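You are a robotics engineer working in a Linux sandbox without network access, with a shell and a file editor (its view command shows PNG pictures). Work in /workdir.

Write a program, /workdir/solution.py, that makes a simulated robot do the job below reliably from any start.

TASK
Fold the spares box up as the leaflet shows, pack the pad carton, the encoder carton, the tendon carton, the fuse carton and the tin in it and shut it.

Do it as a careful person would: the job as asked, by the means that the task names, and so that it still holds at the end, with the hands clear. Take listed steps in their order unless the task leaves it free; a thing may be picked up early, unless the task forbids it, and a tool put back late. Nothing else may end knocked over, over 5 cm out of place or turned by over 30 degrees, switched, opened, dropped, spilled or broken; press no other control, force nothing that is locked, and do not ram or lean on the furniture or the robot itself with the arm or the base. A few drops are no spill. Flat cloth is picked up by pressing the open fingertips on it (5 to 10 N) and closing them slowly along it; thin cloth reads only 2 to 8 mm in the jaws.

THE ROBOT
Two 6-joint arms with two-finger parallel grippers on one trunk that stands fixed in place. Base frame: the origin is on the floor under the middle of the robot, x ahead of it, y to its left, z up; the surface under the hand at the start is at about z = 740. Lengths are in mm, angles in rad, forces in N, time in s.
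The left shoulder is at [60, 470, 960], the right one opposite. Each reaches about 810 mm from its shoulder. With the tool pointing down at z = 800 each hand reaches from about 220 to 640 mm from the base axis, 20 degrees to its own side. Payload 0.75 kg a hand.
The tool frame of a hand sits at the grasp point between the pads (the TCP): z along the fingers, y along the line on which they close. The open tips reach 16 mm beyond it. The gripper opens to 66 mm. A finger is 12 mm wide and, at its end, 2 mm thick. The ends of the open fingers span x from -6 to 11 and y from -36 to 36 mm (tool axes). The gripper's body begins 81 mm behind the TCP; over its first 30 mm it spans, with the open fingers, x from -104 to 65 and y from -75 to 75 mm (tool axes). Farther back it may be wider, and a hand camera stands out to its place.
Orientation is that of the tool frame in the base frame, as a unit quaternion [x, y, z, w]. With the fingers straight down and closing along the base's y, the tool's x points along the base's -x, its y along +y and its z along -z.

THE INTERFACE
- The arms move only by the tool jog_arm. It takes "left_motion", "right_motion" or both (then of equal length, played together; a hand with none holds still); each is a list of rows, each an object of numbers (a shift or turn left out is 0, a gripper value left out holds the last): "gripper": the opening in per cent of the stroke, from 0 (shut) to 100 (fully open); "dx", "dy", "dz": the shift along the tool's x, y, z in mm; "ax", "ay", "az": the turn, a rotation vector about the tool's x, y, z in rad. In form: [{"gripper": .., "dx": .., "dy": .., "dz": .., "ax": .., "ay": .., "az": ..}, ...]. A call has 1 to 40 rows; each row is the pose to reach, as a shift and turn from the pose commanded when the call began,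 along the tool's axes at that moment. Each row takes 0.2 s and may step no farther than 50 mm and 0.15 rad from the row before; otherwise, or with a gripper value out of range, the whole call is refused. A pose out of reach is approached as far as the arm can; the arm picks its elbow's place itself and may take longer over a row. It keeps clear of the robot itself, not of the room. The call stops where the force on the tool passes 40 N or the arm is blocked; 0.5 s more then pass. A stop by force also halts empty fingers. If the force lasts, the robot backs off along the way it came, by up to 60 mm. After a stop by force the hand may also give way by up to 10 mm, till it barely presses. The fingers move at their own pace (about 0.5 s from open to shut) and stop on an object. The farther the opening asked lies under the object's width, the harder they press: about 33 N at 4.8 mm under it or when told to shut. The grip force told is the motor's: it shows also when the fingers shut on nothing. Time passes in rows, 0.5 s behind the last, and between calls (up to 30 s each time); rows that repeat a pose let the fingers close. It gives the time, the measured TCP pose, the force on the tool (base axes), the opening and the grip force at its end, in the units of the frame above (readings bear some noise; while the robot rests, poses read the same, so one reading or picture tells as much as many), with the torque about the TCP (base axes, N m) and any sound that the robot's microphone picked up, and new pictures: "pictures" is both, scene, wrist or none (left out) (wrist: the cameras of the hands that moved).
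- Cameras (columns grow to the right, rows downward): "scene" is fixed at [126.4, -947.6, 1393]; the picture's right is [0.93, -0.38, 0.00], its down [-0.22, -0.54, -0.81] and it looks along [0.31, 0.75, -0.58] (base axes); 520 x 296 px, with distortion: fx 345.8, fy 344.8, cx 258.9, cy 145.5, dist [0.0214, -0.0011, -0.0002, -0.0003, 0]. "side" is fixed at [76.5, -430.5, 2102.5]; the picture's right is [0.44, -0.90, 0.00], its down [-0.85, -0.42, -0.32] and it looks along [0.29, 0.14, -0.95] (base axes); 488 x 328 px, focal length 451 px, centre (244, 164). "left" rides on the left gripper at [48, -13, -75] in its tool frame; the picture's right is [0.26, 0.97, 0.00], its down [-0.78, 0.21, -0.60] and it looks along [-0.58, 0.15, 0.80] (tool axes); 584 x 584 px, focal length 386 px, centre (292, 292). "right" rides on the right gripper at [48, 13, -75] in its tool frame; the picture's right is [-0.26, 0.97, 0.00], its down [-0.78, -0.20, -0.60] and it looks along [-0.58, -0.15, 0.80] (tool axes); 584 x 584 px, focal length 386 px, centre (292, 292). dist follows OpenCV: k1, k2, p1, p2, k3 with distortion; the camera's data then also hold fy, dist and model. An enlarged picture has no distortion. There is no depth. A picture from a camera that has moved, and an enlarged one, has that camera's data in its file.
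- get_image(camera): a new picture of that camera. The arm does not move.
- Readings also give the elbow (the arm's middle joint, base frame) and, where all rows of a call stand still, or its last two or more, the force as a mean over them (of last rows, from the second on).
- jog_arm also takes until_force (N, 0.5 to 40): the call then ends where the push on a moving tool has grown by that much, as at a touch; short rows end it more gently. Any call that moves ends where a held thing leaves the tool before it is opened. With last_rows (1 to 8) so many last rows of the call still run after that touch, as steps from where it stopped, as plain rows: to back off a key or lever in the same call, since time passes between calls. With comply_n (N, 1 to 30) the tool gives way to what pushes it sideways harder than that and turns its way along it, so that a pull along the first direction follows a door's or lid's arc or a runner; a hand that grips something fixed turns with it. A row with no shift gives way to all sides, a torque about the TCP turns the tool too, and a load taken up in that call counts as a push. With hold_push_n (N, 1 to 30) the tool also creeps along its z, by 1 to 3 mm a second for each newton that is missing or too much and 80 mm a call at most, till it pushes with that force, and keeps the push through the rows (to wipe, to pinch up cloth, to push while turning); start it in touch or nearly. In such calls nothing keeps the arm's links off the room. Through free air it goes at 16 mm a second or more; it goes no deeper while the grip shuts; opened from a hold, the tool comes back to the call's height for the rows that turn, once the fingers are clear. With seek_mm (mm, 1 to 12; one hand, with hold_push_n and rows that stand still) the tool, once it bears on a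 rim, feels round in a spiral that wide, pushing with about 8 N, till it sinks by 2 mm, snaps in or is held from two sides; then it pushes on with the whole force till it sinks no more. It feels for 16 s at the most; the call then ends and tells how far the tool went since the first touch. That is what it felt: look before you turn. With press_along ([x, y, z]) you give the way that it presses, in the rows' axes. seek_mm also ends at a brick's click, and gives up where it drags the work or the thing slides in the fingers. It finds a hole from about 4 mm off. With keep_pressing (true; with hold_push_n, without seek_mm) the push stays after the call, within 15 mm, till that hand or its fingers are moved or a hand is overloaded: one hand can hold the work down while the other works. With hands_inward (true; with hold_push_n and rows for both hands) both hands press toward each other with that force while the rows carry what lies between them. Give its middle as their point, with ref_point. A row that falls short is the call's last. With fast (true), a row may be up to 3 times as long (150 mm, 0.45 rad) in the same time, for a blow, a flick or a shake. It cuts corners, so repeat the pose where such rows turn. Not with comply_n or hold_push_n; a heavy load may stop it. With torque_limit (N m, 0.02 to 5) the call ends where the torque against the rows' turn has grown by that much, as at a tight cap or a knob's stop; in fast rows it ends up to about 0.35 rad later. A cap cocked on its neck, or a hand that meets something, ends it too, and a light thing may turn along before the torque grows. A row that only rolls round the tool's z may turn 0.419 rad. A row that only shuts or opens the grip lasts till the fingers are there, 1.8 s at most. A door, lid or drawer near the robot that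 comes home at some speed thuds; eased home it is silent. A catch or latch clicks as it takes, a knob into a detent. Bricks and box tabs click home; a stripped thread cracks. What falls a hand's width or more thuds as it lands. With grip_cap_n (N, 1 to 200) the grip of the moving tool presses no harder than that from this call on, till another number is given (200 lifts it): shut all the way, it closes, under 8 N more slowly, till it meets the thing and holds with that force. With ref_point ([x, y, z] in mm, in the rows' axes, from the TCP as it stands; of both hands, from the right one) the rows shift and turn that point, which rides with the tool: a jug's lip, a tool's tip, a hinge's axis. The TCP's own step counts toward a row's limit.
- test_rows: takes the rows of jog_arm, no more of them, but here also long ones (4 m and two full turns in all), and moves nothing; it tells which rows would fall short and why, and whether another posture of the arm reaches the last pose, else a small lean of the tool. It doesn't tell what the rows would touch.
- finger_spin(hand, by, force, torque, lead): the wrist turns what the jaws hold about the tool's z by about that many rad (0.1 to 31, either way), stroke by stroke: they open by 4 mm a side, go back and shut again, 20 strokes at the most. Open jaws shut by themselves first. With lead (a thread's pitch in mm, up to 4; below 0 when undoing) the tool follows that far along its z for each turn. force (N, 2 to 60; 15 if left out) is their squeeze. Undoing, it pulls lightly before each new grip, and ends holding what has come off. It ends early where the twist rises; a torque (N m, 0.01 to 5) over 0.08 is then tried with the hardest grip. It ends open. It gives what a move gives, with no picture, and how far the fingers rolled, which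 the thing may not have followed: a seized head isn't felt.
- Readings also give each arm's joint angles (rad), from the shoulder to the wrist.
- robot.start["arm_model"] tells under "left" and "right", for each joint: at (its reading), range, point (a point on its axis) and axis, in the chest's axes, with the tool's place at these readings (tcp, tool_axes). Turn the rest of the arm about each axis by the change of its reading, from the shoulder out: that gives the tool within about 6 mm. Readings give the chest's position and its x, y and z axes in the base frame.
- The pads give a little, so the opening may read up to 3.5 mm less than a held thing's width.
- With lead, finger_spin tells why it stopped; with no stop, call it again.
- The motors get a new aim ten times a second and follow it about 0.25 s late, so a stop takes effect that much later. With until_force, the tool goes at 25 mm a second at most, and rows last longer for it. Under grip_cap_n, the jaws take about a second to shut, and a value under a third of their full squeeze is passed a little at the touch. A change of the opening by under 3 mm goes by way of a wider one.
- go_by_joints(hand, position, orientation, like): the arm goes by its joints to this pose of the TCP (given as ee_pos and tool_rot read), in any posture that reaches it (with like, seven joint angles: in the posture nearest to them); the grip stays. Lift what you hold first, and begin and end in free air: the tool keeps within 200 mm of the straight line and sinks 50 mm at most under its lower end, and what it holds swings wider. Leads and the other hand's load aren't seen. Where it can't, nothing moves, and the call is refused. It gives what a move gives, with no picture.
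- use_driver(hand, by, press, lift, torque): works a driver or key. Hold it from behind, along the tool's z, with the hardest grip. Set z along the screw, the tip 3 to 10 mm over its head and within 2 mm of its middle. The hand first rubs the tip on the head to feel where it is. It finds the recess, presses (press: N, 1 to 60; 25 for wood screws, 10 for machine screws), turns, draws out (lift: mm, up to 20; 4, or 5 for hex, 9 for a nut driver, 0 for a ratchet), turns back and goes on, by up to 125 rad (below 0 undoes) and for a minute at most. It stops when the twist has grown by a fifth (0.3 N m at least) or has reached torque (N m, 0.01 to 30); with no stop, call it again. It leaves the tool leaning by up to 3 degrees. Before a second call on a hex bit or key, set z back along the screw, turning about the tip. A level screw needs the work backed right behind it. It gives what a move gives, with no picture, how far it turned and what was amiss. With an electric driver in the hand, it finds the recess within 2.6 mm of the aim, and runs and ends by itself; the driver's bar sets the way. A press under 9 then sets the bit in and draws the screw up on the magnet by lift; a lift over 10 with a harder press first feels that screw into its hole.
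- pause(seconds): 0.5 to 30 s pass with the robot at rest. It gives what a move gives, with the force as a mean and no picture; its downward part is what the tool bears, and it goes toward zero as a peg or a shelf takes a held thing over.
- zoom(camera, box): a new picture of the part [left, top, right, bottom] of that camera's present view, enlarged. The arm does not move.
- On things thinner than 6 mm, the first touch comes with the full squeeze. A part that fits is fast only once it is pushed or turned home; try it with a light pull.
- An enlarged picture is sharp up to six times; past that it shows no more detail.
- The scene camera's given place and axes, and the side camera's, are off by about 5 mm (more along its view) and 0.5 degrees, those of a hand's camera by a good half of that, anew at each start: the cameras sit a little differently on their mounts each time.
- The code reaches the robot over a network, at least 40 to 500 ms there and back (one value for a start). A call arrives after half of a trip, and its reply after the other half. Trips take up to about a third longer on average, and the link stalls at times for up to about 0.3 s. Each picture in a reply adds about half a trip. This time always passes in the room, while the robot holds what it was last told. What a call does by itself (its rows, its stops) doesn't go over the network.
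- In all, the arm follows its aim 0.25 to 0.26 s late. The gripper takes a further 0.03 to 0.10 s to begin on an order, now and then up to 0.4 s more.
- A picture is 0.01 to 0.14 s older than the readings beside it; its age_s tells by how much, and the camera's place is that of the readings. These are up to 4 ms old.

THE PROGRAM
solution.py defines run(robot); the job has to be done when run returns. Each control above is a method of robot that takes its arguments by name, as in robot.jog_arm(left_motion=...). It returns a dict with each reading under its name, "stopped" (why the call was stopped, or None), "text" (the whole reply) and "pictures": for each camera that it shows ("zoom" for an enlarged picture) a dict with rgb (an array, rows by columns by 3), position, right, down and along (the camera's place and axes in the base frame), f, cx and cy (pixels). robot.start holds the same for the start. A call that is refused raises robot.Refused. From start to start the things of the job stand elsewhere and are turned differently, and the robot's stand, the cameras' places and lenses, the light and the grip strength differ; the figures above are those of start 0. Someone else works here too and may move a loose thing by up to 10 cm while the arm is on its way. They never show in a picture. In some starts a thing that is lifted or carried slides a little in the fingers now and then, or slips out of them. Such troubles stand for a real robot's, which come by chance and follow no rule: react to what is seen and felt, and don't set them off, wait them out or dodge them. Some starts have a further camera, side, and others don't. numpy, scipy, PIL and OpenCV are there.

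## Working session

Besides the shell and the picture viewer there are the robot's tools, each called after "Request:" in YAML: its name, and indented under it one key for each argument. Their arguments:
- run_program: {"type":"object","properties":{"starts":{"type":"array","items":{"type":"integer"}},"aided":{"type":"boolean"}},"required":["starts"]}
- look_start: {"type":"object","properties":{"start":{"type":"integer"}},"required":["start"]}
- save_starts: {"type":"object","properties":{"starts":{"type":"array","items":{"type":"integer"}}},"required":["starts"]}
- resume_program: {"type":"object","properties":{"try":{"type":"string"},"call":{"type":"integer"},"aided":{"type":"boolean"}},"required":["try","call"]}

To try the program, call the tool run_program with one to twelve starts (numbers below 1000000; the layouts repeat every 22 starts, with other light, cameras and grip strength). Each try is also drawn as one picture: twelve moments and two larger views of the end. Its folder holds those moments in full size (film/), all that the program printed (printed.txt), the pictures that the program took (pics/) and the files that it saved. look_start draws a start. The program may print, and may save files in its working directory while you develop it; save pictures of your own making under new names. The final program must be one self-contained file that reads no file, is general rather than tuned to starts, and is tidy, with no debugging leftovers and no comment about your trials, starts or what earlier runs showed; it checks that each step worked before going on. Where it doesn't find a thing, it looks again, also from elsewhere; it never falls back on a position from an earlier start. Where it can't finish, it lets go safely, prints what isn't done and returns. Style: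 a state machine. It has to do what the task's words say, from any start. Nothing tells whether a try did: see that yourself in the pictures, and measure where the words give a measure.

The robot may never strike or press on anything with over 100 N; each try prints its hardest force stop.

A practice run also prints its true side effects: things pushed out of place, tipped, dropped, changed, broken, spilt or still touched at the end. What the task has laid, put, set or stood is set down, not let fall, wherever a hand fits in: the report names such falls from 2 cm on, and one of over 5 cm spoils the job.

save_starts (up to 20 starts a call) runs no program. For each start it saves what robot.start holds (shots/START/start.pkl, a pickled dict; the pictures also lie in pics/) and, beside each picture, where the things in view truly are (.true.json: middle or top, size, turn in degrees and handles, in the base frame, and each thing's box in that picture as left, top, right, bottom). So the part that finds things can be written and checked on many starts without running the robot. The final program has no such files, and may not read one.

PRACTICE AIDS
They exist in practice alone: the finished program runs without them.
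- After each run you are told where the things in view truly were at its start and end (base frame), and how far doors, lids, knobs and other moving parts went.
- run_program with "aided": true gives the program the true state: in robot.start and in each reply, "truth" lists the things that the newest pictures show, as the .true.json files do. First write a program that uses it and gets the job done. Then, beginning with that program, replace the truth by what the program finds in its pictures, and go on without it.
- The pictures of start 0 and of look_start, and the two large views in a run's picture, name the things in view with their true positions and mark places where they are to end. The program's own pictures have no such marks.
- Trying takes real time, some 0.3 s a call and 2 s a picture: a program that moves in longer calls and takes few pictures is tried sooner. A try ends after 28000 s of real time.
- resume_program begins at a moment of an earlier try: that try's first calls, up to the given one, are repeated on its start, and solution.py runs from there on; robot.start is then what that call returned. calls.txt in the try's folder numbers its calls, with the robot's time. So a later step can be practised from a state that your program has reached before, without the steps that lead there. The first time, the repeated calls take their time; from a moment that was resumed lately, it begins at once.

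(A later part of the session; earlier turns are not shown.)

Request:
run_program:
  starts: [87,91,92,116,117,118,119,123,125,126,127,129]
  aided: true

```text
start 87: the program ran to its end; ended at 1316 s after 623 calls; force stops 0; side effects: none; picture: runs/095_start87/film.png
truly, at the start (base frame, mm): spares box middle [421.0, -54.0, 741.0], turned 150.0 degrees; pad carton middle [509.0, 250.0, 749.0], turned -7.0 degrees; spares box inside top [420.0, -56.0, 743.0], turned 150.0 degrees; encoder carton middle [423.0, 240.0, 750.0], turned -114.0 degrees; tendon carton middle [493.0, 115.0, 752.0], turned -100.0 degrees; fuse carton middle [317.0, 209.0, 749.0], turned -127.0 degrees; tin middle [648.0, 145.0, 749.0], turned -83.0 degrees; spares box back wall middle [365.0, -152.0, 741.0], turned to 0.0 degrees (shut 90.0, open 0.0); spares box right back ear middle [272.0, -99.0, 741.0], turned to 0.0 degrees (shut 90.0, open 0.0); spares box right side middle [327.0, -1.0, 741.0], turned to -0.0 degrees (shut 90.0, open 0.0); spares box lid middle [312.0, -245.0, 741.0], turned to 0.0 degrees (shut 90.0, open 0.0); spares box right lid wing middle [227.0, -200.0, 741.0], turned to 0.0 degrees (shut 90.0, open 0.0); spares box left back ear middle [458.0, -204.0, 741.0], turned to 0.0 degrees (shut 90.0, open 0.0); spares box left side middle [514.0, -107.0, 741.0], turned to -0.0 degrees (shut 90.0, open 0.0); spares box front wall middle [476.0, 43.0, 741.0], turned to -0.0 degrees (shut 90.0, open 0.0); spares box right front ear middle [383.0, 96.0, 741.0], turned to -0.0 degrees (shut 90.0, open 0.0)
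truly, at the end (base frame, mm): spares box middle [378.0, -37.0, 741.0], turned 179.0 degrees; pad carton middle [344.0, -68.0, 752.0], turned -91.0 degrees; spares box inside top [378.0, -38.0, 743.0], turned 179.0 degrees; encoder carton middle [405.0, -87.0, 753.0], turned -91.0 degrees; tendon carton middle [344.0, 2.0, 752.0], turned -91.0 degrees; fuse carton middle [405.0, 11.0, 752.0], turned 179.0 degrees; tin middle [406.0, -30.0, 752.0], turned -174.0 degrees; tennis ball middle [331.0, -589.0, 777.0], turned -50.0 degrees; small white tray middle [331.0, -589.0, 751.0], turned -50.0 degrees; spares box back wall middle [376.0, -124.0, 767.0], turned to 87.7 degrees (shut 90.0, open 0.0); spares box right back ear middle [323.0, -119.0, 767.0], turned to 89.8 degrees (shut 90.0, open 0.0); spares box left back ear middle [429.0, -121.0, 767.0], turned to 89.9 degrees (shut 90.0, open 0.0); spares box wall top middle [380.0, 47.0, 793.0], turned to 79.8 degrees (shut 90.0, open 0.0); spares box lid middle [378.0, -44.0, 789.0], turned to 94.6 degrees (shut 90.0, open 0.0); spares box right front ear middle [328.0, 48.0, 767.0], turned to 89.6 degrees (shut 90.0, open 0.0); spares box front wall middle [380.0, 50.0, 767.0], turned to 89.5 degrees (shut 90.0, open 0.0)
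truly, parts that move: spares box back wall turns from 90 (shut) to 0 (open) degrees: 0 at the start, -0.9 to 90.5 on the way, 87.7 at the end; spares box right back ear turns from 90 (shut) to 0 (open) degrees: 0 at the start, -10.5 to 150.2 on the way, 89.8 at the end; spares box right side turns from 90 (shut) to 0 (open) degrees: -0 at the start, -0 to 139.7 on the way, 89.6 at the end; spares box lid turns from 90 (shut) to 0 (open) degrees: 0 at the start, -1.2 to 94.6 on the way, 94.6 at the end; spares box right lid wing turns from 90 (shut) to 0 (open) degrees: 0 at the start, 0 to 157.5 on the way, 88.7 at the end; spares box left back ear turns from 90 (shut) to 0 (open) degrees: 0 at the start, -7.4 to 150.5 on the way, 89.9 at the end; spares box left side turns from 90 (shut) to 0 (open) degrees: -0 at the start, -0 to 138.2 on the way, 89.6 at the end; spares box front wall turns from 90 (shut) to 0 (open) degrees: -0 at the start, -0.2 to 90.3 on the way, 89.5 at the end
Trouble with the side walls: the right hand has not got the card.
The box is folded, packed and shut.

start 91: the program ran to its end; ended at 1350 s after 749 calls; force stops 0; side effects: none; picture: runs/095_start91/film.png
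truly, at the start (base frame, mm): spares box middle [423.0, -46.0, 742.0], turned 175.0 degrees; pad carton middle [346.0, 125.0, 752.0], turned -156.0 degrees; spares box inside top [423.0, -48.0, 743.0], turned 175.0 degrees; encoder carton middle [336.0, 265.0, 750.0], turned -65.0 degrees; tendon carton middle [499.0, 131.0, 752.0], turned 133.0 degrees; fuse carton middle [623.0, 122.0, 749.0], turned 138.0 degrees; tin middle [435.0, 266.0, 749.0], turned -168.0 degrees; spares box right side middle [316.0, -37.0, 742.0], turned to -0.0 degrees (shut 90.0, open 0.0); spares box right back ear middle [307.0, -149.0, 741.0], turned to 0.0 degrees (shut 90.0, open 0.0); spares box right front ear middle [325.0, 75.0, 741.0], turned to -0.0 degrees (shut 90.0, open 0.0); spares box back wall middle [414.0, -158.0, 741.0], turned to 0.0 degrees (shut 90.0, open 0.0); spares box front wall middle [432.0, 66.0, 741.0], turned to -0.0 degrees (shut 90.0, open 0.0); spares box wall top middle [434.0, 95.0, 741.0], turned to -0.0 degrees (shut 90.0, open 0.0); spares box left side middle [530.0, -54.0, 741.0], turned to -0.0 degrees (shut 90.0, open 0.0); spares box inner wall middle [437.0, 123.0, 741.0], turned to 0.0 degrees (shut 90.0, open 0.0); spares box left back ear middle [521.0, -166.0, 741.0], turned to 0.0 degrees (shut 90.0, open 0.0)
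truly, at the end (base frame, mm): spares box middle [393.0, -33.0, 741.0], turned -179.0 degrees; pad carton middle [358.0, -74.0, 752.0], turned 91.0 degrees; spares box inside top [393.0, -35.0, 743.0], turned -179.0 degrees; encoder carton middle [422.0, -84.0, 753.0], turned 91.0 degrees; tendon carton middle [359.0, -1.0, 752.0], turned 91.0 degrees; fuse carton middle [419.0, 10.0, 752.0], turned -178.0 degrees; tin middle [421.0, -33.0, 752.0], turned -2.0 degrees; tennis ball middle [502.0, -581.0, 777.0], turned -54.0 degrees; small white tray middle [502.0, -581.0, 751.0], turned -54.0 degrees; spares box right back ear middle [340.0, -117.0, 767.0], turned to 90.0 degrees (shut 90.0, open 0.0); spares box back wall middle [394.0, -121.0, 767.0], turned to 87.7 degrees (shut 90.0, open 0.0); spares box left back ear middle [447.0, -116.0, 767.0], turned to 89.9 degrees (shut 90.0, open 0.0); spares box wall top middle [392.0, 50.0, 794.0], turned to 73.7 degrees (shut 90.0, open 0.0); spares box right front ear middle [340.0, 49.0, 767.0], turned to 89.6 degrees (shut 90.0, open 0.0); spares box front wall middle [392.0, 53.0, 767.0], turned to 89.8 degrees (shut 90.0, open 0.0); spares box lid middle [393.0, -40.0, 790.0], turned to 93.9 degrees (shut 90.0, open 0.0)
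truly, parts that move: spares box right side turns from 90 (shut) to 0 (open) degrees: -0 at the start, -0 to 140.8 on the way, 89.5 at the end; spares box right back ear turns from 90 (shut) to 0 (open) degrees: 0 at the start, -12.9 to 150 on the way, 90 at the end; spares box right front ear turns from 90 (shut) to 0 (open) degrees: -0 at the start, -12.9 to 150.1 on the way, 89.6 at the end; spares box back wall turns from 90 (shut) to 0 (open) degrees: 0 at the start, -0.6 to 90.5 on the way, 87.7 at the end; spares box front wall turns from 90 (shut) to 0 (open) degrees: -0 at the start, -0.2 to 92.5 on the way, 89.8 at the end; spares box wall top turns from 90 (shut) to 0 (open) degrees: -0 at the start, -0.1 to 79.5 on the way, 73.7 at the end; spares box left side turns from 90 (shut) to 0 (open) degrees: -0 at the start, -0 to 137.4 on the way, 89.5 at the end; spares box inner wall turns from 90 (shut) to 0 (open) degrees: 0 at the start, 0 to 126.7 on the way, 105.9 at the end
Trouble with the lid's wings and flap: the right hand has not got the card.
Trouble with the lid's wings and flap: the right hand has not got the card.
The box is folded, packed and shut.

start 92: the program ran to its end; ended at 1577 s after 885 calls; force stops 0; side effects: none; picture: runs/095_start92/film.png
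truly, at the start (base frame, mm): spares box middle [492.0, -37.0, 741.0], turned -173.0 degrees; pad carton middle [297.0, 30.0, 749.0], turned -177.0 degrees; spares box inside top [493.0, -38.0, 743.0], turned -173.0 degrees; encoder carton middle [364.0, 302.0, 750.0], turned -13.0 degrees; tendon carton middle [441.0, 218.0, 749.0], turned -11.0 degrees; fuse carton middle [581.0, 275.0, 749.0], turned 168.0 degrees; tin middle [582.0, 161.0, 749.0], turned 108.0 degrees; spares box right side middle [386.0, -50.0, 741.0], turned to -0.0 degrees (shut 90.0, open 0.0); spares box right front ear middle [373.0, 62.0, 741.0], turned to -0.0 degrees (shut 90.0, open 0.0); spares box inner wall middle [472.0, 132.0, 741.0], turned to -0.0 degrees (shut 90.0, open 0.0); spares box right back ear middle [400.0, -161.0, 741.0], turned to 0.0 degrees (shut 90.0, open 0.0); spares box front wall middle [479.0, 75.0, 741.0], turned to -0.0 degrees (shut 90.0, open 0.0); spares box wall top middle [475.0, 103.0, 741.0], turned to -0.0 degrees (shut 90.0, open 0.0); spares box back wall middle [506.0, -148.0, 741.0], turned to -0.0 degrees (shut 90.0, open 0.0); spares box left front ear middle [585.0, 88.0, 741.0], turned to -0.0 degrees (shut 90.0, open 0.0); spares box right lid wing middle [423.0, -269.0, 741.0], turned to 0.0 degrees (shut 90.0, open 0.0)
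truly, at the end (base frame, mm): spares box middle [394.0, -35.0, 741.0], turned 177.0 degrees; spares box inside top [394.0, -37.0, 743.0], turned 177.0 degrees; encoder carton middle [420.0, -85.0, 753.0], turned -93.0 degrees; tendon carton middle [362.0, 0.0, 752.0], turned -93.0 degrees; fuse carton middle [425.0, 6.0, 752.0], turned 178.0 degrees; tin middle [423.0, -37.0, 752.0], turned 120.0 degrees; spares box back wall middle [389.0, -123.0, 767.0], turned to 87.7 degrees (shut 90.0, open 0.0); spares box right back ear middle [336.0, -116.0, 767.0], turned to 89.8 degrees (shut 90.0, open 0.0); tennis ball middle [598.0, -525.0, 777.0], turned -125.0 degrees; spares box left back ear middle [443.0, -121.0, 767.0], turned to 89.8 degrees (shut 90.0, open 0.0); small white tray middle [598.0, -525.0, 751.0], turned -125.0 degrees; spares box wall top middle [398.0, 48.0, 793.0], turned to 80.1 degrees (shut 90.0, open 0.0); spares box right front ear middle [345.0, 51.0, 767.0], turned to 89.6 degrees (shut 90.0, open 0.0); spares box front wall middle [398.0, 52.0, 767.0], turned to 89.5 degrees (shut 90.0, open 0.0); spares box lid middle [393.0, -42.0, 790.0], turned to 94.0 degrees (shut 90.0, open 0.0); spares box inner wall middle [398.0, 45.0, 768.0], turned to 99.0 degrees (shut 90.0, open 0.0)
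truly, parts that move: spares box right side turns from 90 (shut) to 0 (open) degrees: -0 at the start, -0 to 139.8 on the way, 89.5 at the end; spares box right front ear turns from 90 (shut) to 0 (open) degrees: -0 at the start, -10.7 to 150.4 on the way, 89.6 at the end; spares box inner wall turns from 90 (shut) to 0 (open) degrees: -0 at the start, -3.7 to 109.4 on the way, 99 at the end; spares box right back ear turns from 90 (shut) to 0 (open) degrees: 0 at the start, -10.7 to 150.6 on the way, 89.8 at the end; spares box front wall turns from 90 (shut) to 0 (open) degrees: -0 at the start, -0.2 to 90.8 on the way, 89.5 at the end; spares box wall top turns from 90 (shut) to 0 (open) degrees: -0 at the start, -0 to 97.1 on the way, 80.1 at the end; spares box back wall turns from 90 (shut) to 0 (open) degrees: -0 at the start, -1.2 to 90.5 on the way, 87.7 at the end; spares box left front ear turns from 90 (shut) to 0 (open) degrees: -0 at the start, -10 to 150.9 on the way, 89.6 at the end
Trouble with the side walls: the right hand can't reach [470. -48. 742.].
The box is folded, packed and shut.

start 116: the program ran to its end; ended at 1466 s after 693 calls; force stops 0; side effects: none; picture: runs/095_start116/film.png
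truly, at the start (base frame, mm): spares box middle [298.0, -95.0, 741.0], turned 179.0 degrees; pad carton middle [347.0, 42.0, 752.0], turned 13.0 degrees; spares box inside top [298.0, -97.0, 743.0], turned 179.0 degrees; encoder carton middle [342.0, 181.0, 750.0], turned 88.0 degrees; tendon carton middle [472.0, 110.0, 749.0], turned -129.0 degrees; fuse carton middle [510.0, 32.0, 749.0], turned 49.0 degrees; tin middle [556.0, 110.0, 749.0], turned -86.0 degrees; spares box inner wall middle [302.0, 75.0, 741.0], turned to 0.0 degrees (shut 90.0, open 0.0); spares box wall top middle [301.0, 46.0, 741.0], turned to 0.0 degrees (shut 90.0, open 0.0); spares box left side middle [405.0, -97.0, 741.0], turned to 0.0 degrees (shut 90.0, open 0.0); spares box front wall middle [300.0, 17.0, 741.0], turned to -0.0 degrees (shut 90.0, open 0.0); spares box back wall middle [296.0, -207.0, 741.0], turned to -0.0 degrees (shut 90.0, open 0.0); spares box left back ear middle [403.0, -209.0, 741.0], turned to 0.0 degrees (shut 90.0, open 0.0); spares box left front ear middle [407.0, 15.0, 741.0], turned to 0.0 degrees (shut 90.0, open 0.0); spares box right side middle [191.0, -93.0, 741.0], turned to -0.0 degrees (shut 90.0, open 0.0); spares box right front ear middle [193.0, 20.0, 741.0], turned to -0.0 degrees (shut 90.0, open 0.0)
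truly, at the end (base frame, mm): spares box middle [378.0, -37.0, 741.0], turned 179.0 degrees; pad carton middle [346.0, -76.0, 752.0], turned 88.0 degrees; spares box inside top [378.0, -39.0, 743.0], turned 179.0 degrees; encoder carton middle [405.0, -90.0, 753.0], turned 89.0 degrees; tendon carton middle [344.0, -6.0, 752.0], turned -92.0 degrees; fuse carton middle [407.0, 8.0, 752.0], turned 176.0 degrees; tin middle [406.0, -41.0, 752.0], turned -102.0 degrees; tennis ball middle [335.0, -630.0, 777.0], turned -80.0 degrees; small white tray middle [335.0, -630.0, 751.0], turned -80.0 degrees; spares box back wall middle [376.0, -124.0, 767.0], turned to 90.2 degrees (shut 90.0, open 0.0); spares box right back ear middle [323.0, -119.0, 767.0], turned to 89.7 degrees (shut 90.0, open 0.0); spares box left back ear middle [430.0, -122.0, 767.0], turned to 89.7 degrees (shut 90.0, open 0.0); spares box wall top middle [380.0, 46.0, 793.0], turned to 82.2 degrees (shut 90.0, open 0.0); spares box lid middle [378.0, -42.0, 789.0], turned to 92.1 degrees (shut 90.0, open 0.0); spares box right front ear middle [328.0, 47.0, 767.0], turned to 89.6 degrees (shut 90.0, open 0.0); spares box front wall middle [380.0, 50.0, 767.0], turned to 89.5 degrees (shut 90.0, open 0.0)
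truly, parts that move: spares box inner wall turns from 90 (shut) to 0 (open) degrees: 0 at the start, -5 to 109.3 on the way, 96.9 at the end; spares box wall top turns from 90 (shut) to 0 (open) degrees: 0 at the start, -0.1 to 96.4 on the way, 82.2 at the end; spares box left side turns from 90 (shut) to 0 (open) degrees: 0 at the start, 0 to 137.5 on the way, 89.5 at the end; spares box front wall turns from 90 (shut) to 0 (open) degrees: -0 at the start, -0.2 to 90.5 on the way, 89.5 at the end; spares box back wall turns from 90 (shut) to 0 (open) degrees: -0 at the start, -0.8 to 90.5 on the way, 90.2 at the end; spares box left back ear turns from 90 (shut) to 0 (open) degrees: 0 at the start, -6 to 150.3 on the way, 89.7 at the end; spares box left front ear turns from 90 (shut) to 0 (open) degrees: 0 at the start, -6.1 to 149.5 on the way, 89.6 at the end; spares box right side turns from 90 (shut) to 0 (open) degrees: -0 at the start, -0 to 140.2 on the way, 89.5 at the end
Trouble with the lid's wings and flap: the right hand has not got the card.
Trouble with shutting the lid: the box does not look as it should.
The box is folded, packed and shut.

start 117: the program ran to its end; ended at 1219 s after 633 calls; force stops 0; side effects: none; picture: runs/095_start117/film.png
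truly, at the start (base frame, mm): spares box middle [396.0, -54.0, 741.0], turned 146.0 degrees; pad carton middle [369.0, 223.0, 749.0], turned 24.0 degrees; spares box inside top [395.0, -56.0, 743.0], turned 146.0 degrees; encoder carton middle [613.0, 313.0, 750.0], turned 175.0 degrees; tendon carton middle [595.0, 81.0, 749.0], turned -71.0 degrees; fuse carton middle [371.0, 323.0, 749.0], turned 136.0 degrees; tin middle [273.0, 168.0, 749.0], turned 133.0 degrees; spares box right side middle [307.0, 6.0, 741.0], turned to 0.0 degrees (shut 90.0, open 0.0); spares box right back ear middle [245.0, -86.0, 741.0], turned to 0.0 degrees (shut 90.0, open 0.0); spares box back wall middle [333.0, -147.0, 741.0], turned to -0.0 degrees (shut 90.0, open 0.0); spares box right front ear middle [371.0, 99.0, 741.0], turned to -0.0 degrees (shut 90.0, open 0.0); spares box right lid wing middle [191.0, -184.0, 741.0], turned to 0.0 degrees (shut 90.0, open 0.0); spares box front wall middle [459.0, 39.0, 741.0], turned to -0.0 degrees (shut 90.0, open 0.0); spares box lid middle [272.0, -235.0, 741.0], turned to 0.0 degrees (shut 90.0, open 0.0); spares box wall top middle [475.0, 62.0, 741.0], turned to -0.0 degrees (shut 90.0, open 0.0); spares box left side middle [485.0, -115.0, 741.0], turned to -0.0 degrees (shut 90.0, open 0.0)
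truly, at the end (base frame, mm): spares box middle [375.0, -38.0, 741.0], turned -180.0 degrees; pad carton middle [341.0, -77.0, 752.0], turned -89.0 degrees; spares box inside top [375.0, -39.0, 743.0], turned -180.0 degrees; encoder carton middle [405.0, -88.0, 753.0], turned 91.0 degrees; tendon carton middle [343.0, -4.0, 752.0], turned -90.0 degrees; fuse carton middle [402.0, 7.0, 752.0], turned 0.0 degrees; tin middle [404.0, -37.0, 752.0], turned 29.0 degrees; tennis ball middle [413.0, -526.0, 777.0], turned -99.0 degrees; small white tray middle [413.0, -526.0, 751.0], turned -99.0 degrees; spares box back wall middle [375.0, -125.0, 767.0], turned to 88.2 degrees (shut 90.0, open 0.0); spares box left back ear middle [428.0, -121.0, 767.0], turned to 90.2 degrees (shut 90.0, open 0.0); spares box wall top middle [375.0, 46.0, 793.0], turned to 75.3 degrees (shut 90.0, open 0.0); tendon spool middle [422.0, -720.0, 746.0], turned -90.0 degrees; spares box lid middle [375.0, -44.0, 789.0], turned to 94.0 degrees (shut 90.0, open 0.0); spares box front wall middle [375.0, 49.0, 767.0], turned to 89.7 degrees (shut 90.0, open 0.0); spares box right front ear middle [322.0, 46.0, 767.0], turned to 89.6 degrees (shut 90.0, open 0.0)
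truly, parts that move: spares box right side turns from 90 (shut) to 0 (open) degrees: 0 at the start, 0 to 141 on the way, 89.6 at the end; spares box right back ear turns from 90 (shut) to 0 (open) degrees: 0 at the start, -13.3 to 150.5 on the way, 90.2 at the end; spares box back wall turns from 90 (shut) to 0 (open) degrees: -0 at the start, -0.8 to 90.5 on the way, 88.2 at the end; spares box right front ear turns from 90 (shut) to 0 (open) degrees: -0 at the start, -13.3 to 150.6 on the way, 89.6 at the end; spares box right lid wing turns from 90 (shut) to 0 (open) degrees: 0 at the start, 0 to 161.8 on the way, 90.2 at the end; spares box front wall turns from 90 (shut) to 0 (open) degrees: -0 at the start, -0.2 to 90.7 on the way, 89.7 at the end; spares box lid turns from 90 (shut) to 0 (open) degrees: 0 at the start, -0.9 to 94 on the way, 94 at the end; spares box wall top turns from 90 (shut) to 0 (open) degrees: -0 at the start, -0 to 79.9 on the way, 75.3 at the end
Trouble with the lid's wings and flap: the right hand has not got the card.
Trouble with the lid's wings and flap: the right hand has not got the card.
The box is folded, packed and shut.

start 118: the program ran to its end; ended at 1247 s after 725 calls; force stops 0; side effects: none; picture: runs/095_start118/film.png
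truly, at the start (base frame, mm): spares box middle [391.0, -302.0, 742.0], turned 175.0 degrees; pad carton middle [405.0, 127.0, 749.0], turned 98.0 degrees; spares box inside top [391.0, -303.0, 743.0], turned 175.0 degrees; encoder carton middle [332.0, -40.0, 750.0], turned -93.0 degrees; tendon carton middle [459.0, -50.0, 749.0], turned -121.0 degrees; fuse carton middle [598.0, 90.0, 749.0], turned -162.0 degrees; tin middle [597.0, -19.0, 749.0], turned 109.0 degrees; spares box inner wall middle [406.0, -133.0, 742.0], turned to 0.0 degrees (shut 90.0, open 0.0); spares box right front ear middle [294.0, -180.0, 742.0], turned to -0.0 degrees (shut 90.0, open 0.0); spares box front wall middle [401.0, -190.0, 742.0], turned to -0.0 degrees (shut 90.0, open 0.0); spares box wall top middle [403.0, -161.0, 742.0], turned to -0.0 degrees (shut 90.0, open 0.0); spares box right side middle [284.0, -292.0, 742.0], turned to -0.0 degrees (shut 90.0, open 0.0); spares box left front ear middle [507.0, -199.0, 742.0], turned to -0.0 degrees (shut 90.0, open 0.0); spares box left side middle [498.0, -311.0, 742.0], turned to -0.0 degrees (shut 90.0, open 0.0); spares box right back ear middle [274.0, -403.0, 742.0], turned to -0.0 degrees (shut 90.0, open 0.0); spares box back wall middle [381.0, -413.0, 742.0], turned to -0.1 degrees (shut 90.0, open 0.0)
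truly, at the end (base frame, mm): spares box middle [378.0, -35.0, 741.0], turned 179.0 degrees; pad carton middle [342.0, -73.0, 752.0], turned 88.0 degrees; spares box inside top [378.0, -36.0, 743.0], turned 179.0 degrees; encoder carton middle [402.0, -85.0, 753.0], turned -91.0 degrees; tendon carton middle [344.0, 1.0, 752.0], turned -90.0 degrees; fuse carton middle [405.0, 6.0, 752.0], turned 178.0 degrees; tin middle [407.0, -32.0, 752.0], turned 137.0 degrees; spares box back wall middle [376.0, -122.0, 767.0], turned to 88.1 degrees (shut 90.0, open 0.0); spares box right back ear middle [323.0, -117.0, 767.0], turned to 90.3 degrees (shut 90.0, open 0.0); spares box left back ear middle [429.0, -119.0, 767.0], turned to 90.3 degrees (shut 90.0, open 0.0); spares box wall top middle [379.0, 49.0, 793.0], turned to 81.7 degrees (shut 90.0, open 0.0); spares box lid middle [378.0, -41.0, 790.0], turned to 93.7 degrees (shut 90.0, open 0.0); spares box right front ear middle [327.0, 50.0, 767.0], turned to 89.6 degrees (shut 90.0, open 0.0); spares box front wall middle [380.0, 52.0, 767.0], turned to 89.6 degrees (shut 90.0, open 0.0); spares box right lid wing middle [301.0, -37.0, 770.0], turned to 90.4 degrees (shut 90.0, open 0.0); spares box inner wall middle [379.0, 46.0, 768.0], turned to 98.5 degrees (shut 90.0, open 0.0)
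truly, parts that move: spares box inner wall turns from 90 (shut) to 0 (open) degrees: 0 at the start, -4.4 to 109.2 on the way, 98.5 at the end; spares box right front ear turns from 90 (shut) to 0 (open) degrees: -0 at the start, -13 to 150.4 on the way, 89.6 at the end; spares box front wall turns from 90 (shut) to 0 (open) degrees: -0 at the start, -0.2 to 90.1 on the way, 89.6 at the end; spares box wall top turns from 90 (shut) to 0 (open) degrees: -0 at the start, -0 to 97 on the way, 81.7 at the end; spares box right side turns from 90 (shut) to 0 (open) degrees: -0 at the start, -0 to 140.9 on the way, 89.5 at the end; spares box left front ear turns from 90 (shut) to 0 (open) degrees: -0 at the start, -8.3 to 149.4 on the way, 89.6 at the end; spares box left side turns from 90 (shut) to 0 (open) degrees: -0 at the start, -0 to 140.3 on the way, 89.5 at the end; spares box right back ear turns from 90 (shut) to 0 (open) degrees: -0 at the start, -13 to 149.7 on the way, 90.3 at the end
The box is folded, packed and shut.

start 119: the program ran to its end; ended at 1231 s after 605 calls; force stops 0; side effects: none; picture: runs/095_start119/film.png
truly, at the start (base frame, mm): spares box middle [463.0, -95.0, 741.0], turned -148.0 degrees; pad carton middle [331.0, 226.0, 749.0], turned 51.0 degrees; spares box inside top [464.0, -97.0, 743.0], turned -148.0 degrees; encoder carton middle [486.0, 315.0, 750.0], turned -170.0 degrees; tendon carton middle [711.0, 259.0, 749.0], turned 135.0 degrees; fuse carton middle [324.0, 130.0, 749.0], turned 73.0 degrees; tin middle [412.0, 277.0, 749.0], turned -93.0 degrees; spares box right front ear middle [313.0, -56.0, 741.0], turned to -0.0 degrees (shut 90.0, open 0.0); spares box wall top middle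 [389.0, 25.0, 741.0], turned to -0.0 degrees (shut 90.0, open 0.0); spares box inner wall middle [374.0, 49.0, 741.0], turned to -0.0 degrees (shut 90.0, open 0.0); spares box front wall middle [404.0, 0.0, 741.0], turned to -0.0 degrees (shut 90.0, open 0.0); spares box right side middle [372.0, -151.0, 741.0], turned to -0.0 degrees (shut 90.0, open 0.0); spares box left front ear middle [495.0, 57.0, 741.0], turned to -0.0 degrees (shut 90.0, open 0.0); spares box right back ear middle [431.0, -247.0, 741.0], turned to 0.0 degrees (shut 90.0, open 0.0); spares box left side middle [554.0, -39.0, 741.0], turned to -0.0 degrees (shut 90.0, open 0.0); spares box back wall middle [522.0, -191.0, 741.0], turned to -0.0 degrees (shut 90.0, open 0.0)
truly, at the end (base frame, mm): spares box middle [384.0, -35.0, 741.0], turned 179.0 degrees; pad carton middle [350.0, -78.0, 752.0], turned -91.0 degrees; spares box inside top [384.0, -37.0, 743.0], turned 179.0 degrees; encoder carton middle [411.0, -86.0, 753.0], turned 90.0 degrees; tendon carton middle [349.0, 0.0, 752.0], turned 90.0 degrees; fuse carton middle [411.0, 10.0, 752.0], turned 0.0 degrees; tin middle [411.0, -36.0, 752.0], turned -3.0 degrees; tennis ball middle [595.0, -499.0, 777.0], turned -61.0 degrees; spares box right back ear middle [330.0, -118.0, 767.0], turned to 89.8 degrees (shut 90.0, open 0.0); spares box back wall middle [383.0, -123.0, 767.0], turned to 88.2 degrees (shut 90.0, open 0.0); small white tray middle [595.0, -499.0, 751.0], turned -61.0 degrees; spares box left back ear middle [436.0, -119.0, 767.0], turned to 89.8 degrees (shut 90.0, open 0.0); servo motor middle [382.0, -720.0, 762.0], turned 80.0 degrees; spares box wall top middle [385.0, 48.0, 793.0], turned to 80.8 degrees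 (shut 90.0, open 0.0); spares box right front ear middle [332.0, 49.0, 767.0], turned to 89.6 degrees (shut 90.0, open 0.0); spares box front wall middle [385.0, 52.0, 767.0], turned to 89.5 degrees (shut 90.0, open 0.0)
truly, parts that move: spares box right front ear turns from 90 (shut) to 0 (open) degrees: -0 at the start, -14.1 to 150.3 on the way, 89.6 at the end; spares box wall top turns from 90 (shut) to 0 (open) degrees: -0 at the start, -0 to 92.6 on the way, 80.8 at the end; spares box inner wall turns from 90 (shut) to 0 (open) degrees: -0 at the start, -4.9 to 108.7 on the way, 98.3 at the end; spares box front wall turns from 90 (shut) to 0 (open) degrees: -0 at the start, -0.2 to 89.9 on the way, 89.5 at the end; spares box right side turns from 90 (shut) to 0 (open) degrees: -0 at the start, -0 to 141.4 on the way, 89.5 at the end; spares box left front ear turns from 90 (shut) to 0 (open) degrees: -0 at the start, -10 to 150.1 on the way, 89.6 at the end; spares box right back ear turns from 90 (shut) to 0 (open) degrees: 0 at the start, -14.1 to 150.9 on the way, 89.8 at the end; spares box left side turns from 90 (shut) to 0 (open) degrees: -0 at the start, -0 to 141.2 on the way, 89.5 at the end
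The box is folded, packed and shut.

start 123: the program ran to its end; ended at 1475 s after 727 calls; force stops 0; side effects: none; picture: runs/095_start123/film.png
truly, at the start (base frame, mm): spares box middle [285.0, -163.0, 741.0], turned 147.0 degrees; pad carton middle [392.0, 73.0, 749.0], turned 100.0 degrees; spares box inside top [284.0, -165.0, 743.0], turned 147.0 degrees; encoder carton middle [519.0, 187.0, 750.0], turned 30.0 degrees; tendon carton middle [626.0, 91.0, 749.0], turned -134.0 degrees; fuse carton middle [287.0, 175.0, 749.0], turned 130.0 degrees; tin middle [489.0, -14.0, 749.0], turned 124.0 degrees; spares box front wall middle [347.0, -70.0, 741.0], turned to -0.0 degrees (shut 90.0, open 0.0); spares box wall top middle [363.0, -45.0, 741.0], turned to -0.0 degrees (shut 90.0, open 0.0); spares box inner wall middle [378.0, -22.0, 741.0], turned to -0.0 degrees (shut 90.0, open 0.0); spares box left front ear middle [436.0, -128.0, 741.0], turned to -0.0 degrees (shut 90.0, open 0.0); spares box right front ear middle [258.0, -10.0, 741.0], turned to -0.0 degrees (shut 90.0, open 0.0); spares box left side middle [374.0, -222.0, 741.0], turned to -0.0 degrees (shut 90.0, open 0.0); spares box right side middle [196.0, -104.0, 741.0], turned to 0.0 degrees (shut 90.0, open 0.0); spares box back wall middle [223.0, -257.0, 741.0], turned to -0.0 degrees (shut 90.0, open 0.0); spares box left back ear middle [313.0, -315.0, 741.0], turned to 0.0 degrees (shut 90.0, open 0.0)
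truly, at the end (base frame, mm): spares box middle [375.0, -39.0, 741.0], turned 179.0 degrees; pad carton middle [343.0, -78.0, 752.0], turned 89.0 degrees; spares box inside top [375.0, -41.0, 743.0], turned 179.0 degrees; encoder carton middle [403.0, -91.0, 753.0], turned -92.0 degrees; tendon carton middle [343.0, -6.0, 752.0], turned 89.0 degrees; fuse carton middle [403.0, 5.0, 752.0], turned 179.0 degrees; tin middle [405.0, -36.0, 752.0], turned -117.0 degrees; tennis ball middle [304.0, -661.0, 777.0], turned -64.0 degrees; small white tray middle [304.0, -661.0, 751.0], turned -64.0 degrees; spares box back wall middle [374.0, -127.0, 767.0], turned to 87.7 degrees (shut 90.0, open 0.0); spares box left back ear middle [427.0, -123.0, 767.0], turned to 89.8 degrees (shut 90.0, open 0.0); spares box wall top middle [377.0, 44.0, 793.0], turned to 75.6 degrees (shut 90.0, open 0.0); spares box lid middle [375.0, -46.0, 790.0], turned to 93.9 degrees (shut 90.0, open 0.0); spares box right front ear middle [324.0, 45.0, 767.0], turned to 89.6 degrees (shut 90.0, open 0.0); spares box front wall middle [377.0, 47.0, 767.0], turned to 89.7 degrees (shut 90.0, open 0.0); spares box inner wall middle [377.0, 41.0, 769.0], turned to 104.1 degrees (shut 90.0, open 0.0)
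truly, parts that move: spares box front wall turns from 90 (shut) to 0 (open) degrees: -0 at the start, -0.2 to 90.6 on the way, 89.7 at the end; spares box wall top turns from 90 (shut) to 0 (open) degrees: -0 at the start, -0 to 80.2 on the way, 75.6 at the end; spares box inner wall turns from 90 (shut) to 0 (open) degrees: -0 at the start, -0 to 123.6 on the way, 104.1 at the end; spares box left front ear turns from 90 (shut) to 0 (open) degrees: -0 at the start, -10.2 to 147.7 on the way, 89.6 at the end; spares box right front ear turns from 90 (shut) to 0 (open) degrees: -0 at the start, -14.5 to 150.3 on the way, 89.6 at the end; spares box left side turns from 90 (shut) to 0 (open) degrees: -0 at the start, -0 to 141.3 on the way, 89.5 at the end; spares box right side turns from 90 (shut) to 0 (open) degrees: 0 at the start, 0 to 141.6 on the way, 89.5 at the end; spares box back wall turns from 90 (shut) to 0 (open) degrees: -0 at the start, -0.8 to 90.5 on the way, 87.7 at the end
Trouble with the side walls: the right hand has not got the card.
Trouble with the side walls: the right hand has not got the card.
Trouble with the lid's wings and flap: the right hand has not got the card.
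The box is folded, packed and shut.

start 125: the program ran to its end; ended at 1530 s after 857 calls; force stops 1, the hardest at 40 N; side effects: none; picture: runs/095_start125/film.png
truly, at the start (base frame, mm): spares box middle [412.0, -226.0, 741.0], turned -151.0 degrees; pad carton middle [287.0, 0.0, 749.0], turned 167.0 degrees; spares box inside top [413.0, -228.0, 743.0], turned -151.0 degrees; encoder carton middle [380.0, 30.0, 750.0], turned -39.0 degrees; tendon carton middle [416.0, 139.0, 749.0], turned 126.0 degrees; fuse carton middle [547.0, 55.0, 749.0], turned 31.0 degrees; tin middle [607.0, -98.0, 749.0], turned -127.0 degrees; spares box back wall middle [467.0, -324.0, 741.0], turned to -0.0 degrees (shut 90.0, open 0.0); spares box inner wall middle [329.0, -78.0, 741.0], turned to -0.0 degrees (shut 90.0, open 0.0); spares box right back ear middle [373.0, -376.0, 741.0], turned to 0.0 degrees (shut 90.0, open 0.0); spares box wall top middle [343.0, -103.0, 741.0], turned to -0.0 degrees (shut 90.0, open 0.0); spares box left front ear middle [451.0, -76.0, 741.0], turned to -0.0 degrees (shut 90.0, open 0.0); spares box right side middle [318.0, -278.0, 741.0], turned to -0.0 degrees (shut 90.0, open 0.0); spares box lid middle [519.0, -417.0, 741.0], turned to 0.0 degrees (shut 90.0, open 0.0); spares box left back ear middle [560.0, -271.0, 741.0], turned to 0.0 degrees (shut 90.0, open 0.0); spares box right lid wing middle [436.0, -468.0, 741.0], turned to 0.0 degrees (shut 90.0, open 0.0)
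truly, at the end (base frame, mm): spares box middle [388.0, -41.0, 741.0], turned 180.0 degrees; pad carton middle [355.0, -80.0, 752.0], turned 89.0 degrees; spares box inside top [388.0, -43.0, 743.0], turned 180.0 degrees; encoder carton middle [283.0, 219.0, 750.0], turned -99.0 degrees; tendon carton middle [506.0, 205.0, 749.0], turned 147.0 degrees; fuse carton middle [614.0, 99.0, 749.0], turned 35.0 degrees; tin middle [607.0, -98.0, 749.0], turned -127.0 degrees; spares box lid flap middle [386.0, -332.0, 837.0], turned to 58.7 degrees (shut 90.0, open 0.0); spares box right lid wing middle [309.0, -247.0, 808.0], turned to 88.8 degrees (shut 90.0, open 0.0); spares box lid middle [386.0, -252.0, 788.0], turned to -1.1 degrees (shut 90.0, open 0.0); spares box left lid wing middle [462.0, -249.0, 808.0], turned to 94.0 degrees (shut 90.0, open 0.0); spares box back wall middle [387.0, -151.0, 751.0], turned to 21.2 degrees (shut 90.0, open 0.0); spares box right back ear middle [334.0, -126.0, 768.0], turned to 85.8 degrees (shut 90.0, open 0.0); spares box left back ear middle [441.0, -126.0, 768.0], turned to 86.4 degrees (shut 90.0, open 0.0); tennis ball middle [428.0, -706.0, 777.0], turned -75.0 degrees; small white tray middle [428.0, -706.0, 751.0], turned -75.0 degrees
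truly, parts that move: spares box back wall turns from 90 (shut) to 0 (open) degrees: -0 at the start, -1 to 21.8 on the way, 21.2 at the end; spares box inner wall turns from 90 (shut) to 0 (open) degrees: -0 at the start, -0 to 107.2 on the way, 96.9 at the end; spares box right back ear turns from 90 (shut) to 0 (open) degrees: 0 at the start, -13.8 to 150 on the way, 85.8 at the end; spares box wall top turns from 90 (shut) to 0 (open) degrees: -0 at the start, -0 to 96.9 on the way, 82.2 at the end; spares box left front ear turns from 90 (shut) to 0 (open) degrees: -0 at the start, -7.1 to 148.3 on the way, 89.6 at the end; spares box right side turns from 90 (shut) to 0 (open) degrees: -0 at the start, -0 to 141.2 on the way, 88.7 at the end; spares box lid turns from 90 (shut) to 0 (open) degrees: 0 at the start, -1.1 to 12.7 on the way, -1.1 at the end; spares box left back ear turns from 90 (shut) to 0 (open) degrees: 0 at the start, -7 to 151.1 on the way, 86.4 at the end
Trouble with the side walls: stopped in row 2 (right hand): the force on the tool passed its limit at 40 N (the readings are from after the stop); the commanded pose is now the measured one.
Trouble with the packing: the encoder carton is not where it was.
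Trouble with the packing: the encoder carton is nowhere to be seen.
Trouble with the packing: the encoder carton is not where it was.
Trouble with the packing: the encoder carton is nowhere to be seen.
Trouble with the packing: the encoder carton is not where it was.
Trouble with the packing: the encoder carton is nowhere to be seen.
Trouble with the packing: the encoder carton is not where it was.
Not done: the packing; shutting the lid.

start 126: the program ran to its end; ended at 1126 s after 571 calls; force stops 0; side effects: none; picture: runs/095_start126/film.png
truly, at the start (base frame, mm): spares box middle [404.0, -60.0, 741.0], turned 152.0 degrees; pad carton middle [316.0, 250.0, 749.0], turned 56.0 degrees; spares box inside top [403.0, -62.0, 743.0], turned 152.0 degrees; encoder carton middle [524.0, 183.0, 750.0], turned -6.0 degrees; tendon carton middle [423.0, 242.0, 749.0], turned 64.0 degrees; fuse carton middle [689.0, 152.0, 749.0], turned 33.0 degrees; tin middle [523.0, 282.0, 749.0], turned -175.0 degrees; spares box right side middle [310.0, -9.0, 741.0], turned to -0.0 degrees (shut 90.0, open 0.0); spares box right back ear middle [257.0, -107.0, 741.0], turned to 0.0 degrees (shut 90.0, open 0.0); spares box right front ear middle [364.0, 90.0, 741.0], turned to -0.0 degrees (shut 90.0, open 0.0); spares box back wall middle [351.0, -159.0, 741.0], turned to -0.0 degrees (shut 90.0, open 0.0); spares box front wall middle [458.0, 39.0, 741.0], turned to -0.0 degrees (shut 90.0, open 0.0); spares box wall top middle [471.0, 64.0, 741.0], turned to -0.0 degrees (shut 90.0, open 0.0); spares box right lid wing middle [213.0, -210.0, 741.0], turned to 0.0 degrees (shut 90.0, open 0.0); spares box inner wall middle [485.0, 89.0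, 741.0], turned to -0.0 degrees (shut 90.0, open 0.0); spares box left side middle [498.0, -111.0, 741.0], turned to -0.0 degrees (shut 90.0, open 0.0)
truly, at the end (base frame, mm): spares box middle [399.0, -28.0, 741.0], turned 179.0 degrees; pad carton middle [365.0, -67.0, 752.0], turned 88.0 degrees; spares box inside top [399.0, -30.0, 743.0], turned 179.0 degrees; encoder carton middle [427.0, -76.0, 753.0], turned -90.0 degrees; tendon carton middle [363.0, 5.0, 752.0], turned 89.0 degrees; fuse carton middle [428.0, 17.0, 752.0], turned -1.0 degrees; tin middle [426.0, -29.0, 752.0], turned -162.0 degrees; tennis ball middle [399.0, -545.0, 777.0], turned -118.0 degrees; small white tray middle [399.0, -545.0, 751.0], turned -118.0 degrees; spares box right back ear middle [344.0, -110.0, 767.0], turned to 90.1 degrees (shut 90.0, open 0.0); spares box back wall middle [397.0, -115.0, 767.0], turned to 88.0 degrees (shut 90.0, open 0.0); spares box left back ear middle [450.0, -112.0, 767.0], turned to 90.1 degrees (shut 90.0, open 0.0); spares box wall top middle [401.0, 56.0, 793.0], turned to 84.6 degrees (shut 90.0, open 0.0); spares box right front ear middle [349.0, 57.0, 767.0], turned to 89.6 degrees (shut 90.0, open 0.0); spares box front wall middle [401.0, 59.0, 767.0], turned to 89.5 degrees (shut 90.0, open 0.0); spares box inner wall middle [401.0, 52.0, 768.0], turned to 94.6 degrees (shut 90.0, open 0.0)
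truly, parts that move: spares box right side turns from 90 (shut) to 0 (open) degrees: -0 at the start, -0 to 140.4 on the way, 89.6 at the end; spares box right back ear turns from 90 (shut) to 0 (open) degrees: 0 at the start, -12.1 to 150.6 on the way, 90.1 at the end; spares box right front ear turns from 90 (shut) to 0 (open) degrees: -0 at the start, -12.1 to 150.1 on the way, 89.6 at the end; spares box back wall turns from 90 (shut) to 0 (open) degrees: -0 at the start, -1.1 to 90.5 on the way, 88 at the end; spares box front wall turns from 90 (shut) to 0 (open) degrees: -0 at the start, -0.2 to 90 on the way, 89.5 at the end; spares box wall top turns from 90 (shut) to 0 (open) degrees: -0 at the start, -0 to 96.8 on the way, 84.6 at the end; spares box right lid wing turns from 90 (shut) to 0 (open) degrees: 0 at the start, 0 to 160.6 on the way, 89.9 at the end; spares box inner wall turns from 90 (shut) to 0 (open) degrees: -0 at the start, -0 to 108.9 on the way, 94.6 at the end
The box is folded, packed and shut.

start 127: the program ran to its end; ended at 1259 s after 632 calls; force stops 0; side effects: none; picture: runs/095_start127/film.png
truly, at the start (base frame, mm): spares box middle [453.0, -50.0, 741.0], turned 165.0 degrees; pad carton middle [388.0, 205.0, 749.0], turned -142.0 degrees; spares box inside top [453.0, -52.0, 743.0], turned 165.0 degrees; encoder carton middle [493.0, 217.0, 750.0], turned 27.0 degrees; tendon carton middle [521.0, 286.0, 749.0], turned -173.0 degrees; fuse carton middle [578.0, 198.0, 749.0], turned 121.0 degrees; tin middle [651.0, 190.0, 749.0], turned 60.0 degrees; spares box right side middle [350.0, -23.0, 741.0], turned to -0.0 degrees (shut 90.0, open 0.0); spares box right back ear middle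 [322.0, -131.0, 741.0], turned to 0.0 degrees (shut 90.0, open 0.0); spares box right front ear middle [379.0, 86.0, 741.0], turned to -0.0 degrees (shut 90.0, open 0.0); spares box back wall middle [425.0, -158.0, 741.0], turned to -0.0 degrees (shut 90.0, open 0.0); spares box front wall middle [482.0, 59.0, 741.0], turned to -0.0 degrees (shut 90.0, open 0.0); spares box wall top middle [489.0, 87.0, 741.0], turned to -0.0 degrees (shut 90.0, open 0.0); spares box inner wall middle [497.0, 114.0, 741.0], turned to -0.0 degrees (shut 90.0, open 0.0); spares box left side middle [557.0, -77.0, 741.0], turned to -0.0 degrees (shut 90.0, open 0.0); spares box right lid wing middle [303.0, -241.0, 741.0], turned to 0.0 degrees (shut 90.0, open 0.0)
truly, at the end (base frame, mm): spares box middle [366.0, -39.0, 741.0], turned 179.0 degrees; pad carton middle [333.0, -83.0, 752.0], turned 89.0 degrees; encoder carton middle [394.0, -93.0, 753.0], turned -91.0 degrees; tendon carton middle [335.0, -10.0, 752.0], turned 88.0 degrees; fuse carton middle [395.0, 2.0, 752.0], turned -1.0 degrees; tin middle [397.0, -41.0, 752.0], turned -31.0 degrees; tennis ball middle [551.0, -534.0, 777.0], turned -73.0 degrees; small white tray middle [551.0, -534.0, 751.0], turned -73.0 degrees; spares box back wall middle [365.0, -126.0, 767.0], turned to 89.1 degrees (shut 90.0, open 0.0); spares box right back ear middle [311.0, -122.0, 767.0], turned to 89.5 degrees (shut 90.0, open 0.0); spares box left back ear middle [418.0, -123.0, 767.0], turned to 89.5 degrees (shut 90.0, open 0.0); spares box wall top middle [367.0, 45.0, 794.0], turned to 74.0 degrees (shut 90.0, open 0.0); spares box lid middle [366.0, -45.0, 790.0], turned to 92.4 degrees (shut 90.0, open 0.0); spares box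 front wall middle [367.0, 48.0, 767.0], turned to 89.7 degrees (shut 90.0, open 0.0); spares box right front ear middle [315.0, 45.0, 767.0], turned to 89.6 degrees (shut 90.0, open 0.0); spares box inner wall middle [367.0, 41.0, 769.0], turned to 104.9 degrees (shut 90.0, open 0.0)
truly, parts that move: spares box right side turns from 90 (shut) to 0 (open) degrees: -0 at the start, -0 to 141.1 on the way, 89.4 at the end; spares box right back ear turns from 90 (shut) to 0 (open) degrees: 0 at the start, -13.5 to 150.5 on the way, 89.5 at the end; spares box right front ear turns from 90 (shut) to 0 (open) degrees: -0 at the start, -13.5 to 150.5 on the way, 89.6 at the end; spares box back wall turns from 90 (shut) to 0 (open) degrees: -0 at the start, -0.9 to 90.5 on the way, 89.1 at the end; spares box front wall turns from 90 (shut) to 0 (open) degrees: -0 at the start, -1 to 91.4 on the way, 89.7 at the end; spares box wall top turns from 90 (shut) to 0 (open) degrees: -0 at the start, -0.1 to 79.9 on the way, 74 at the end; spares box inner wall turns from 90 (shut) to 0 (open) degrees: -0 at the start, -0 to 129.4 on the way, 104.9 at the end; spares box left side turns from 90 (shut) to 0 (open) degrees: -0 at the start, -0 to 141.9 on the way, 89.4 at the end
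Trouble with the side walls: the right hand has not got the card.
Trouble with the side walls: the right hand has not got the card.
The box is folded, packed and shut.

start 129: the program ran to its end; ended at 1220 s after 635 calls; force stops 0; side effects: none; picture: runs/095_start129/film.png
truly, at the start (base frame, mm): spares box middle [444.0, -112.0, 741.0], turned -169.0 degrees; pad carton middle [274.0, 191.0, 749.0], turned -86.0 degrees; spares box inside top [444.0, -114.0, 743.0], turned -169.0 degrees; encoder carton middle [431.0, 142.0, 750.0], turned -111.0 degrees; tendon carton middle [523.0, 132.0, 749.0], turned -149.0 degrees; fuse carton middle [433.0, 221.0, 749.0], turned 100.0 degrees; tin middle [617.0, 96.0, 749.0], turned 91.0 degrees; spares box right front ear middle [318.0, -22.0, 741.0], turned to -0.0 degrees (shut 90.0, open 0.0); spares box right side middle [339.0, -132.0, 741.0], turned to -0.0 degrees (shut 90.0, open 0.0); spares box front wall middle [423.0, -2.0, 741.0], turned to -0.0 degrees (shut 90.0, open 0.0); spares box wall top middle [418.0, 26.0, 741.0], turned to -0.0 degrees (shut 90.0, open 0.0); spares box inner wall middle [413.0, 54.0, 741.0], turned to -0.0 degrees (shut 90.0, open 0.0); spares box right back ear middle [359.0, -242.0, 741.0], turned to 0.0 degrees (shut 90.0, open 0.0); spares box back wall middle [465.0, -223.0, 741.0], turned to -0.0 degrees (shut 90.0, open 0.0); spares box left front ear middle [528.0, 18.0, 741.0], turned to -0.0 degrees (shut 90.0, open 0.0); spares box left side middle [549.0, -93.0, 741.0], turned to -0.0 degrees (shut 90.0, open 0.0)
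truly, at the end (base frame, mm): spares box middle [384.0, -62.0, 741.0], turned 178.0 degrees; pad carton middle [512.0, 231.0, 749.0], turned -87.0 degrees; spares box inside top [384.0, -64.0, 743.0], turned 178.0 degrees; encoder carton middle [316.0, 249.0, 750.0], turned -68.0 degrees; tendon carton middle [588.0, 246.0, 749.0], turned 110.0 degrees; fuse carton middle [433.0, 221.0, 749.0], turned 100.0 degrees; tin middle [617.0, 96.0, 749.0], turned 91.0 degrees; spares box lid flap middle [371.0, -374.0, 759.0], turned to 58.0 degrees (shut 90.0, open 0.0); spares box right lid wing middle [298.0, -282.0, 761.0], turned to 89.5 degrees (shut 90.0, open 0.0); spares box lid middle [375.0, -281.0, 741.0], turned to 0.0 degrees (shut 90.0, open 0.0); spares box left lid wing middle [452.0, -288.0, 761.0], turned to 90.7 degrees (shut 90.0, open 0.0); spares box right back ear middle [323.0, -146.0, 771.0], turned to 84.3 degrees (shut 90.0, open 0.0); spares box back wall middle [379.0, -174.0, 741.0], turned to -0.0 degrees (shut 90.0, open 0.0); spares box left back ear middle [437.0, -150.0, 771.0], turned to 84.5 degrees (shut 90.0, open 0.0); tennis ball middle [469.0, -657.0, 777.0], turned -57.0 degrees; small white tray middle [469.0, -657.0, 751.0], turned -57.0 degrees
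truly, parts that move: spares box right front ear turns from 90 (shut) to 0 (open) degrees: -0 at the start, -23.2 to 150.1 on the way, 85.2 at the end; spares box right side turns from 90 (shut) to 0 (open) degrees: -0 at the start, -0 to 144.8 on the way, 81.9 at the end; spares box front wall turns from 90 (shut) to 0 (open) degrees: -0 at the start, -0.2 to 90.5 on the way, 49.5 at the end; spares box wall top turns from 90 (shut) to 0 (open) degrees: -0 at the start, -0.1 to 81.9 on the way, 42.5 at the end; spares box inner wall turns from 90 (shut) to 0 (open) degrees: -0 at the start, -0 to 121.3 on the way, 68.7 at the end; spares box right back ear turns from 90 (shut) to 0 (open) degrees: 0 at the start, -23.2 to 149.5 on the way, 84.3 at the end; spares box back wall turns from 90 (shut) to 0 (open) degrees: -0 at the start, -0.7 to 1 on the way, -0 at the end; spares box left front ear turns from 90 (shut) to 0 (open) degrees: -0 at the start, -11.4 to 148.1 on the way, 83.5 at the end
Trouble with the back wall: the box does not look as it should.
Trouble with the back wall: the box does not look as it should.
Trouble with the back wall: the box does not look as it should.
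Trouble with the back wall: the box does not look as it should.
Not done: the back wall; the packing; shutting the lid.
```

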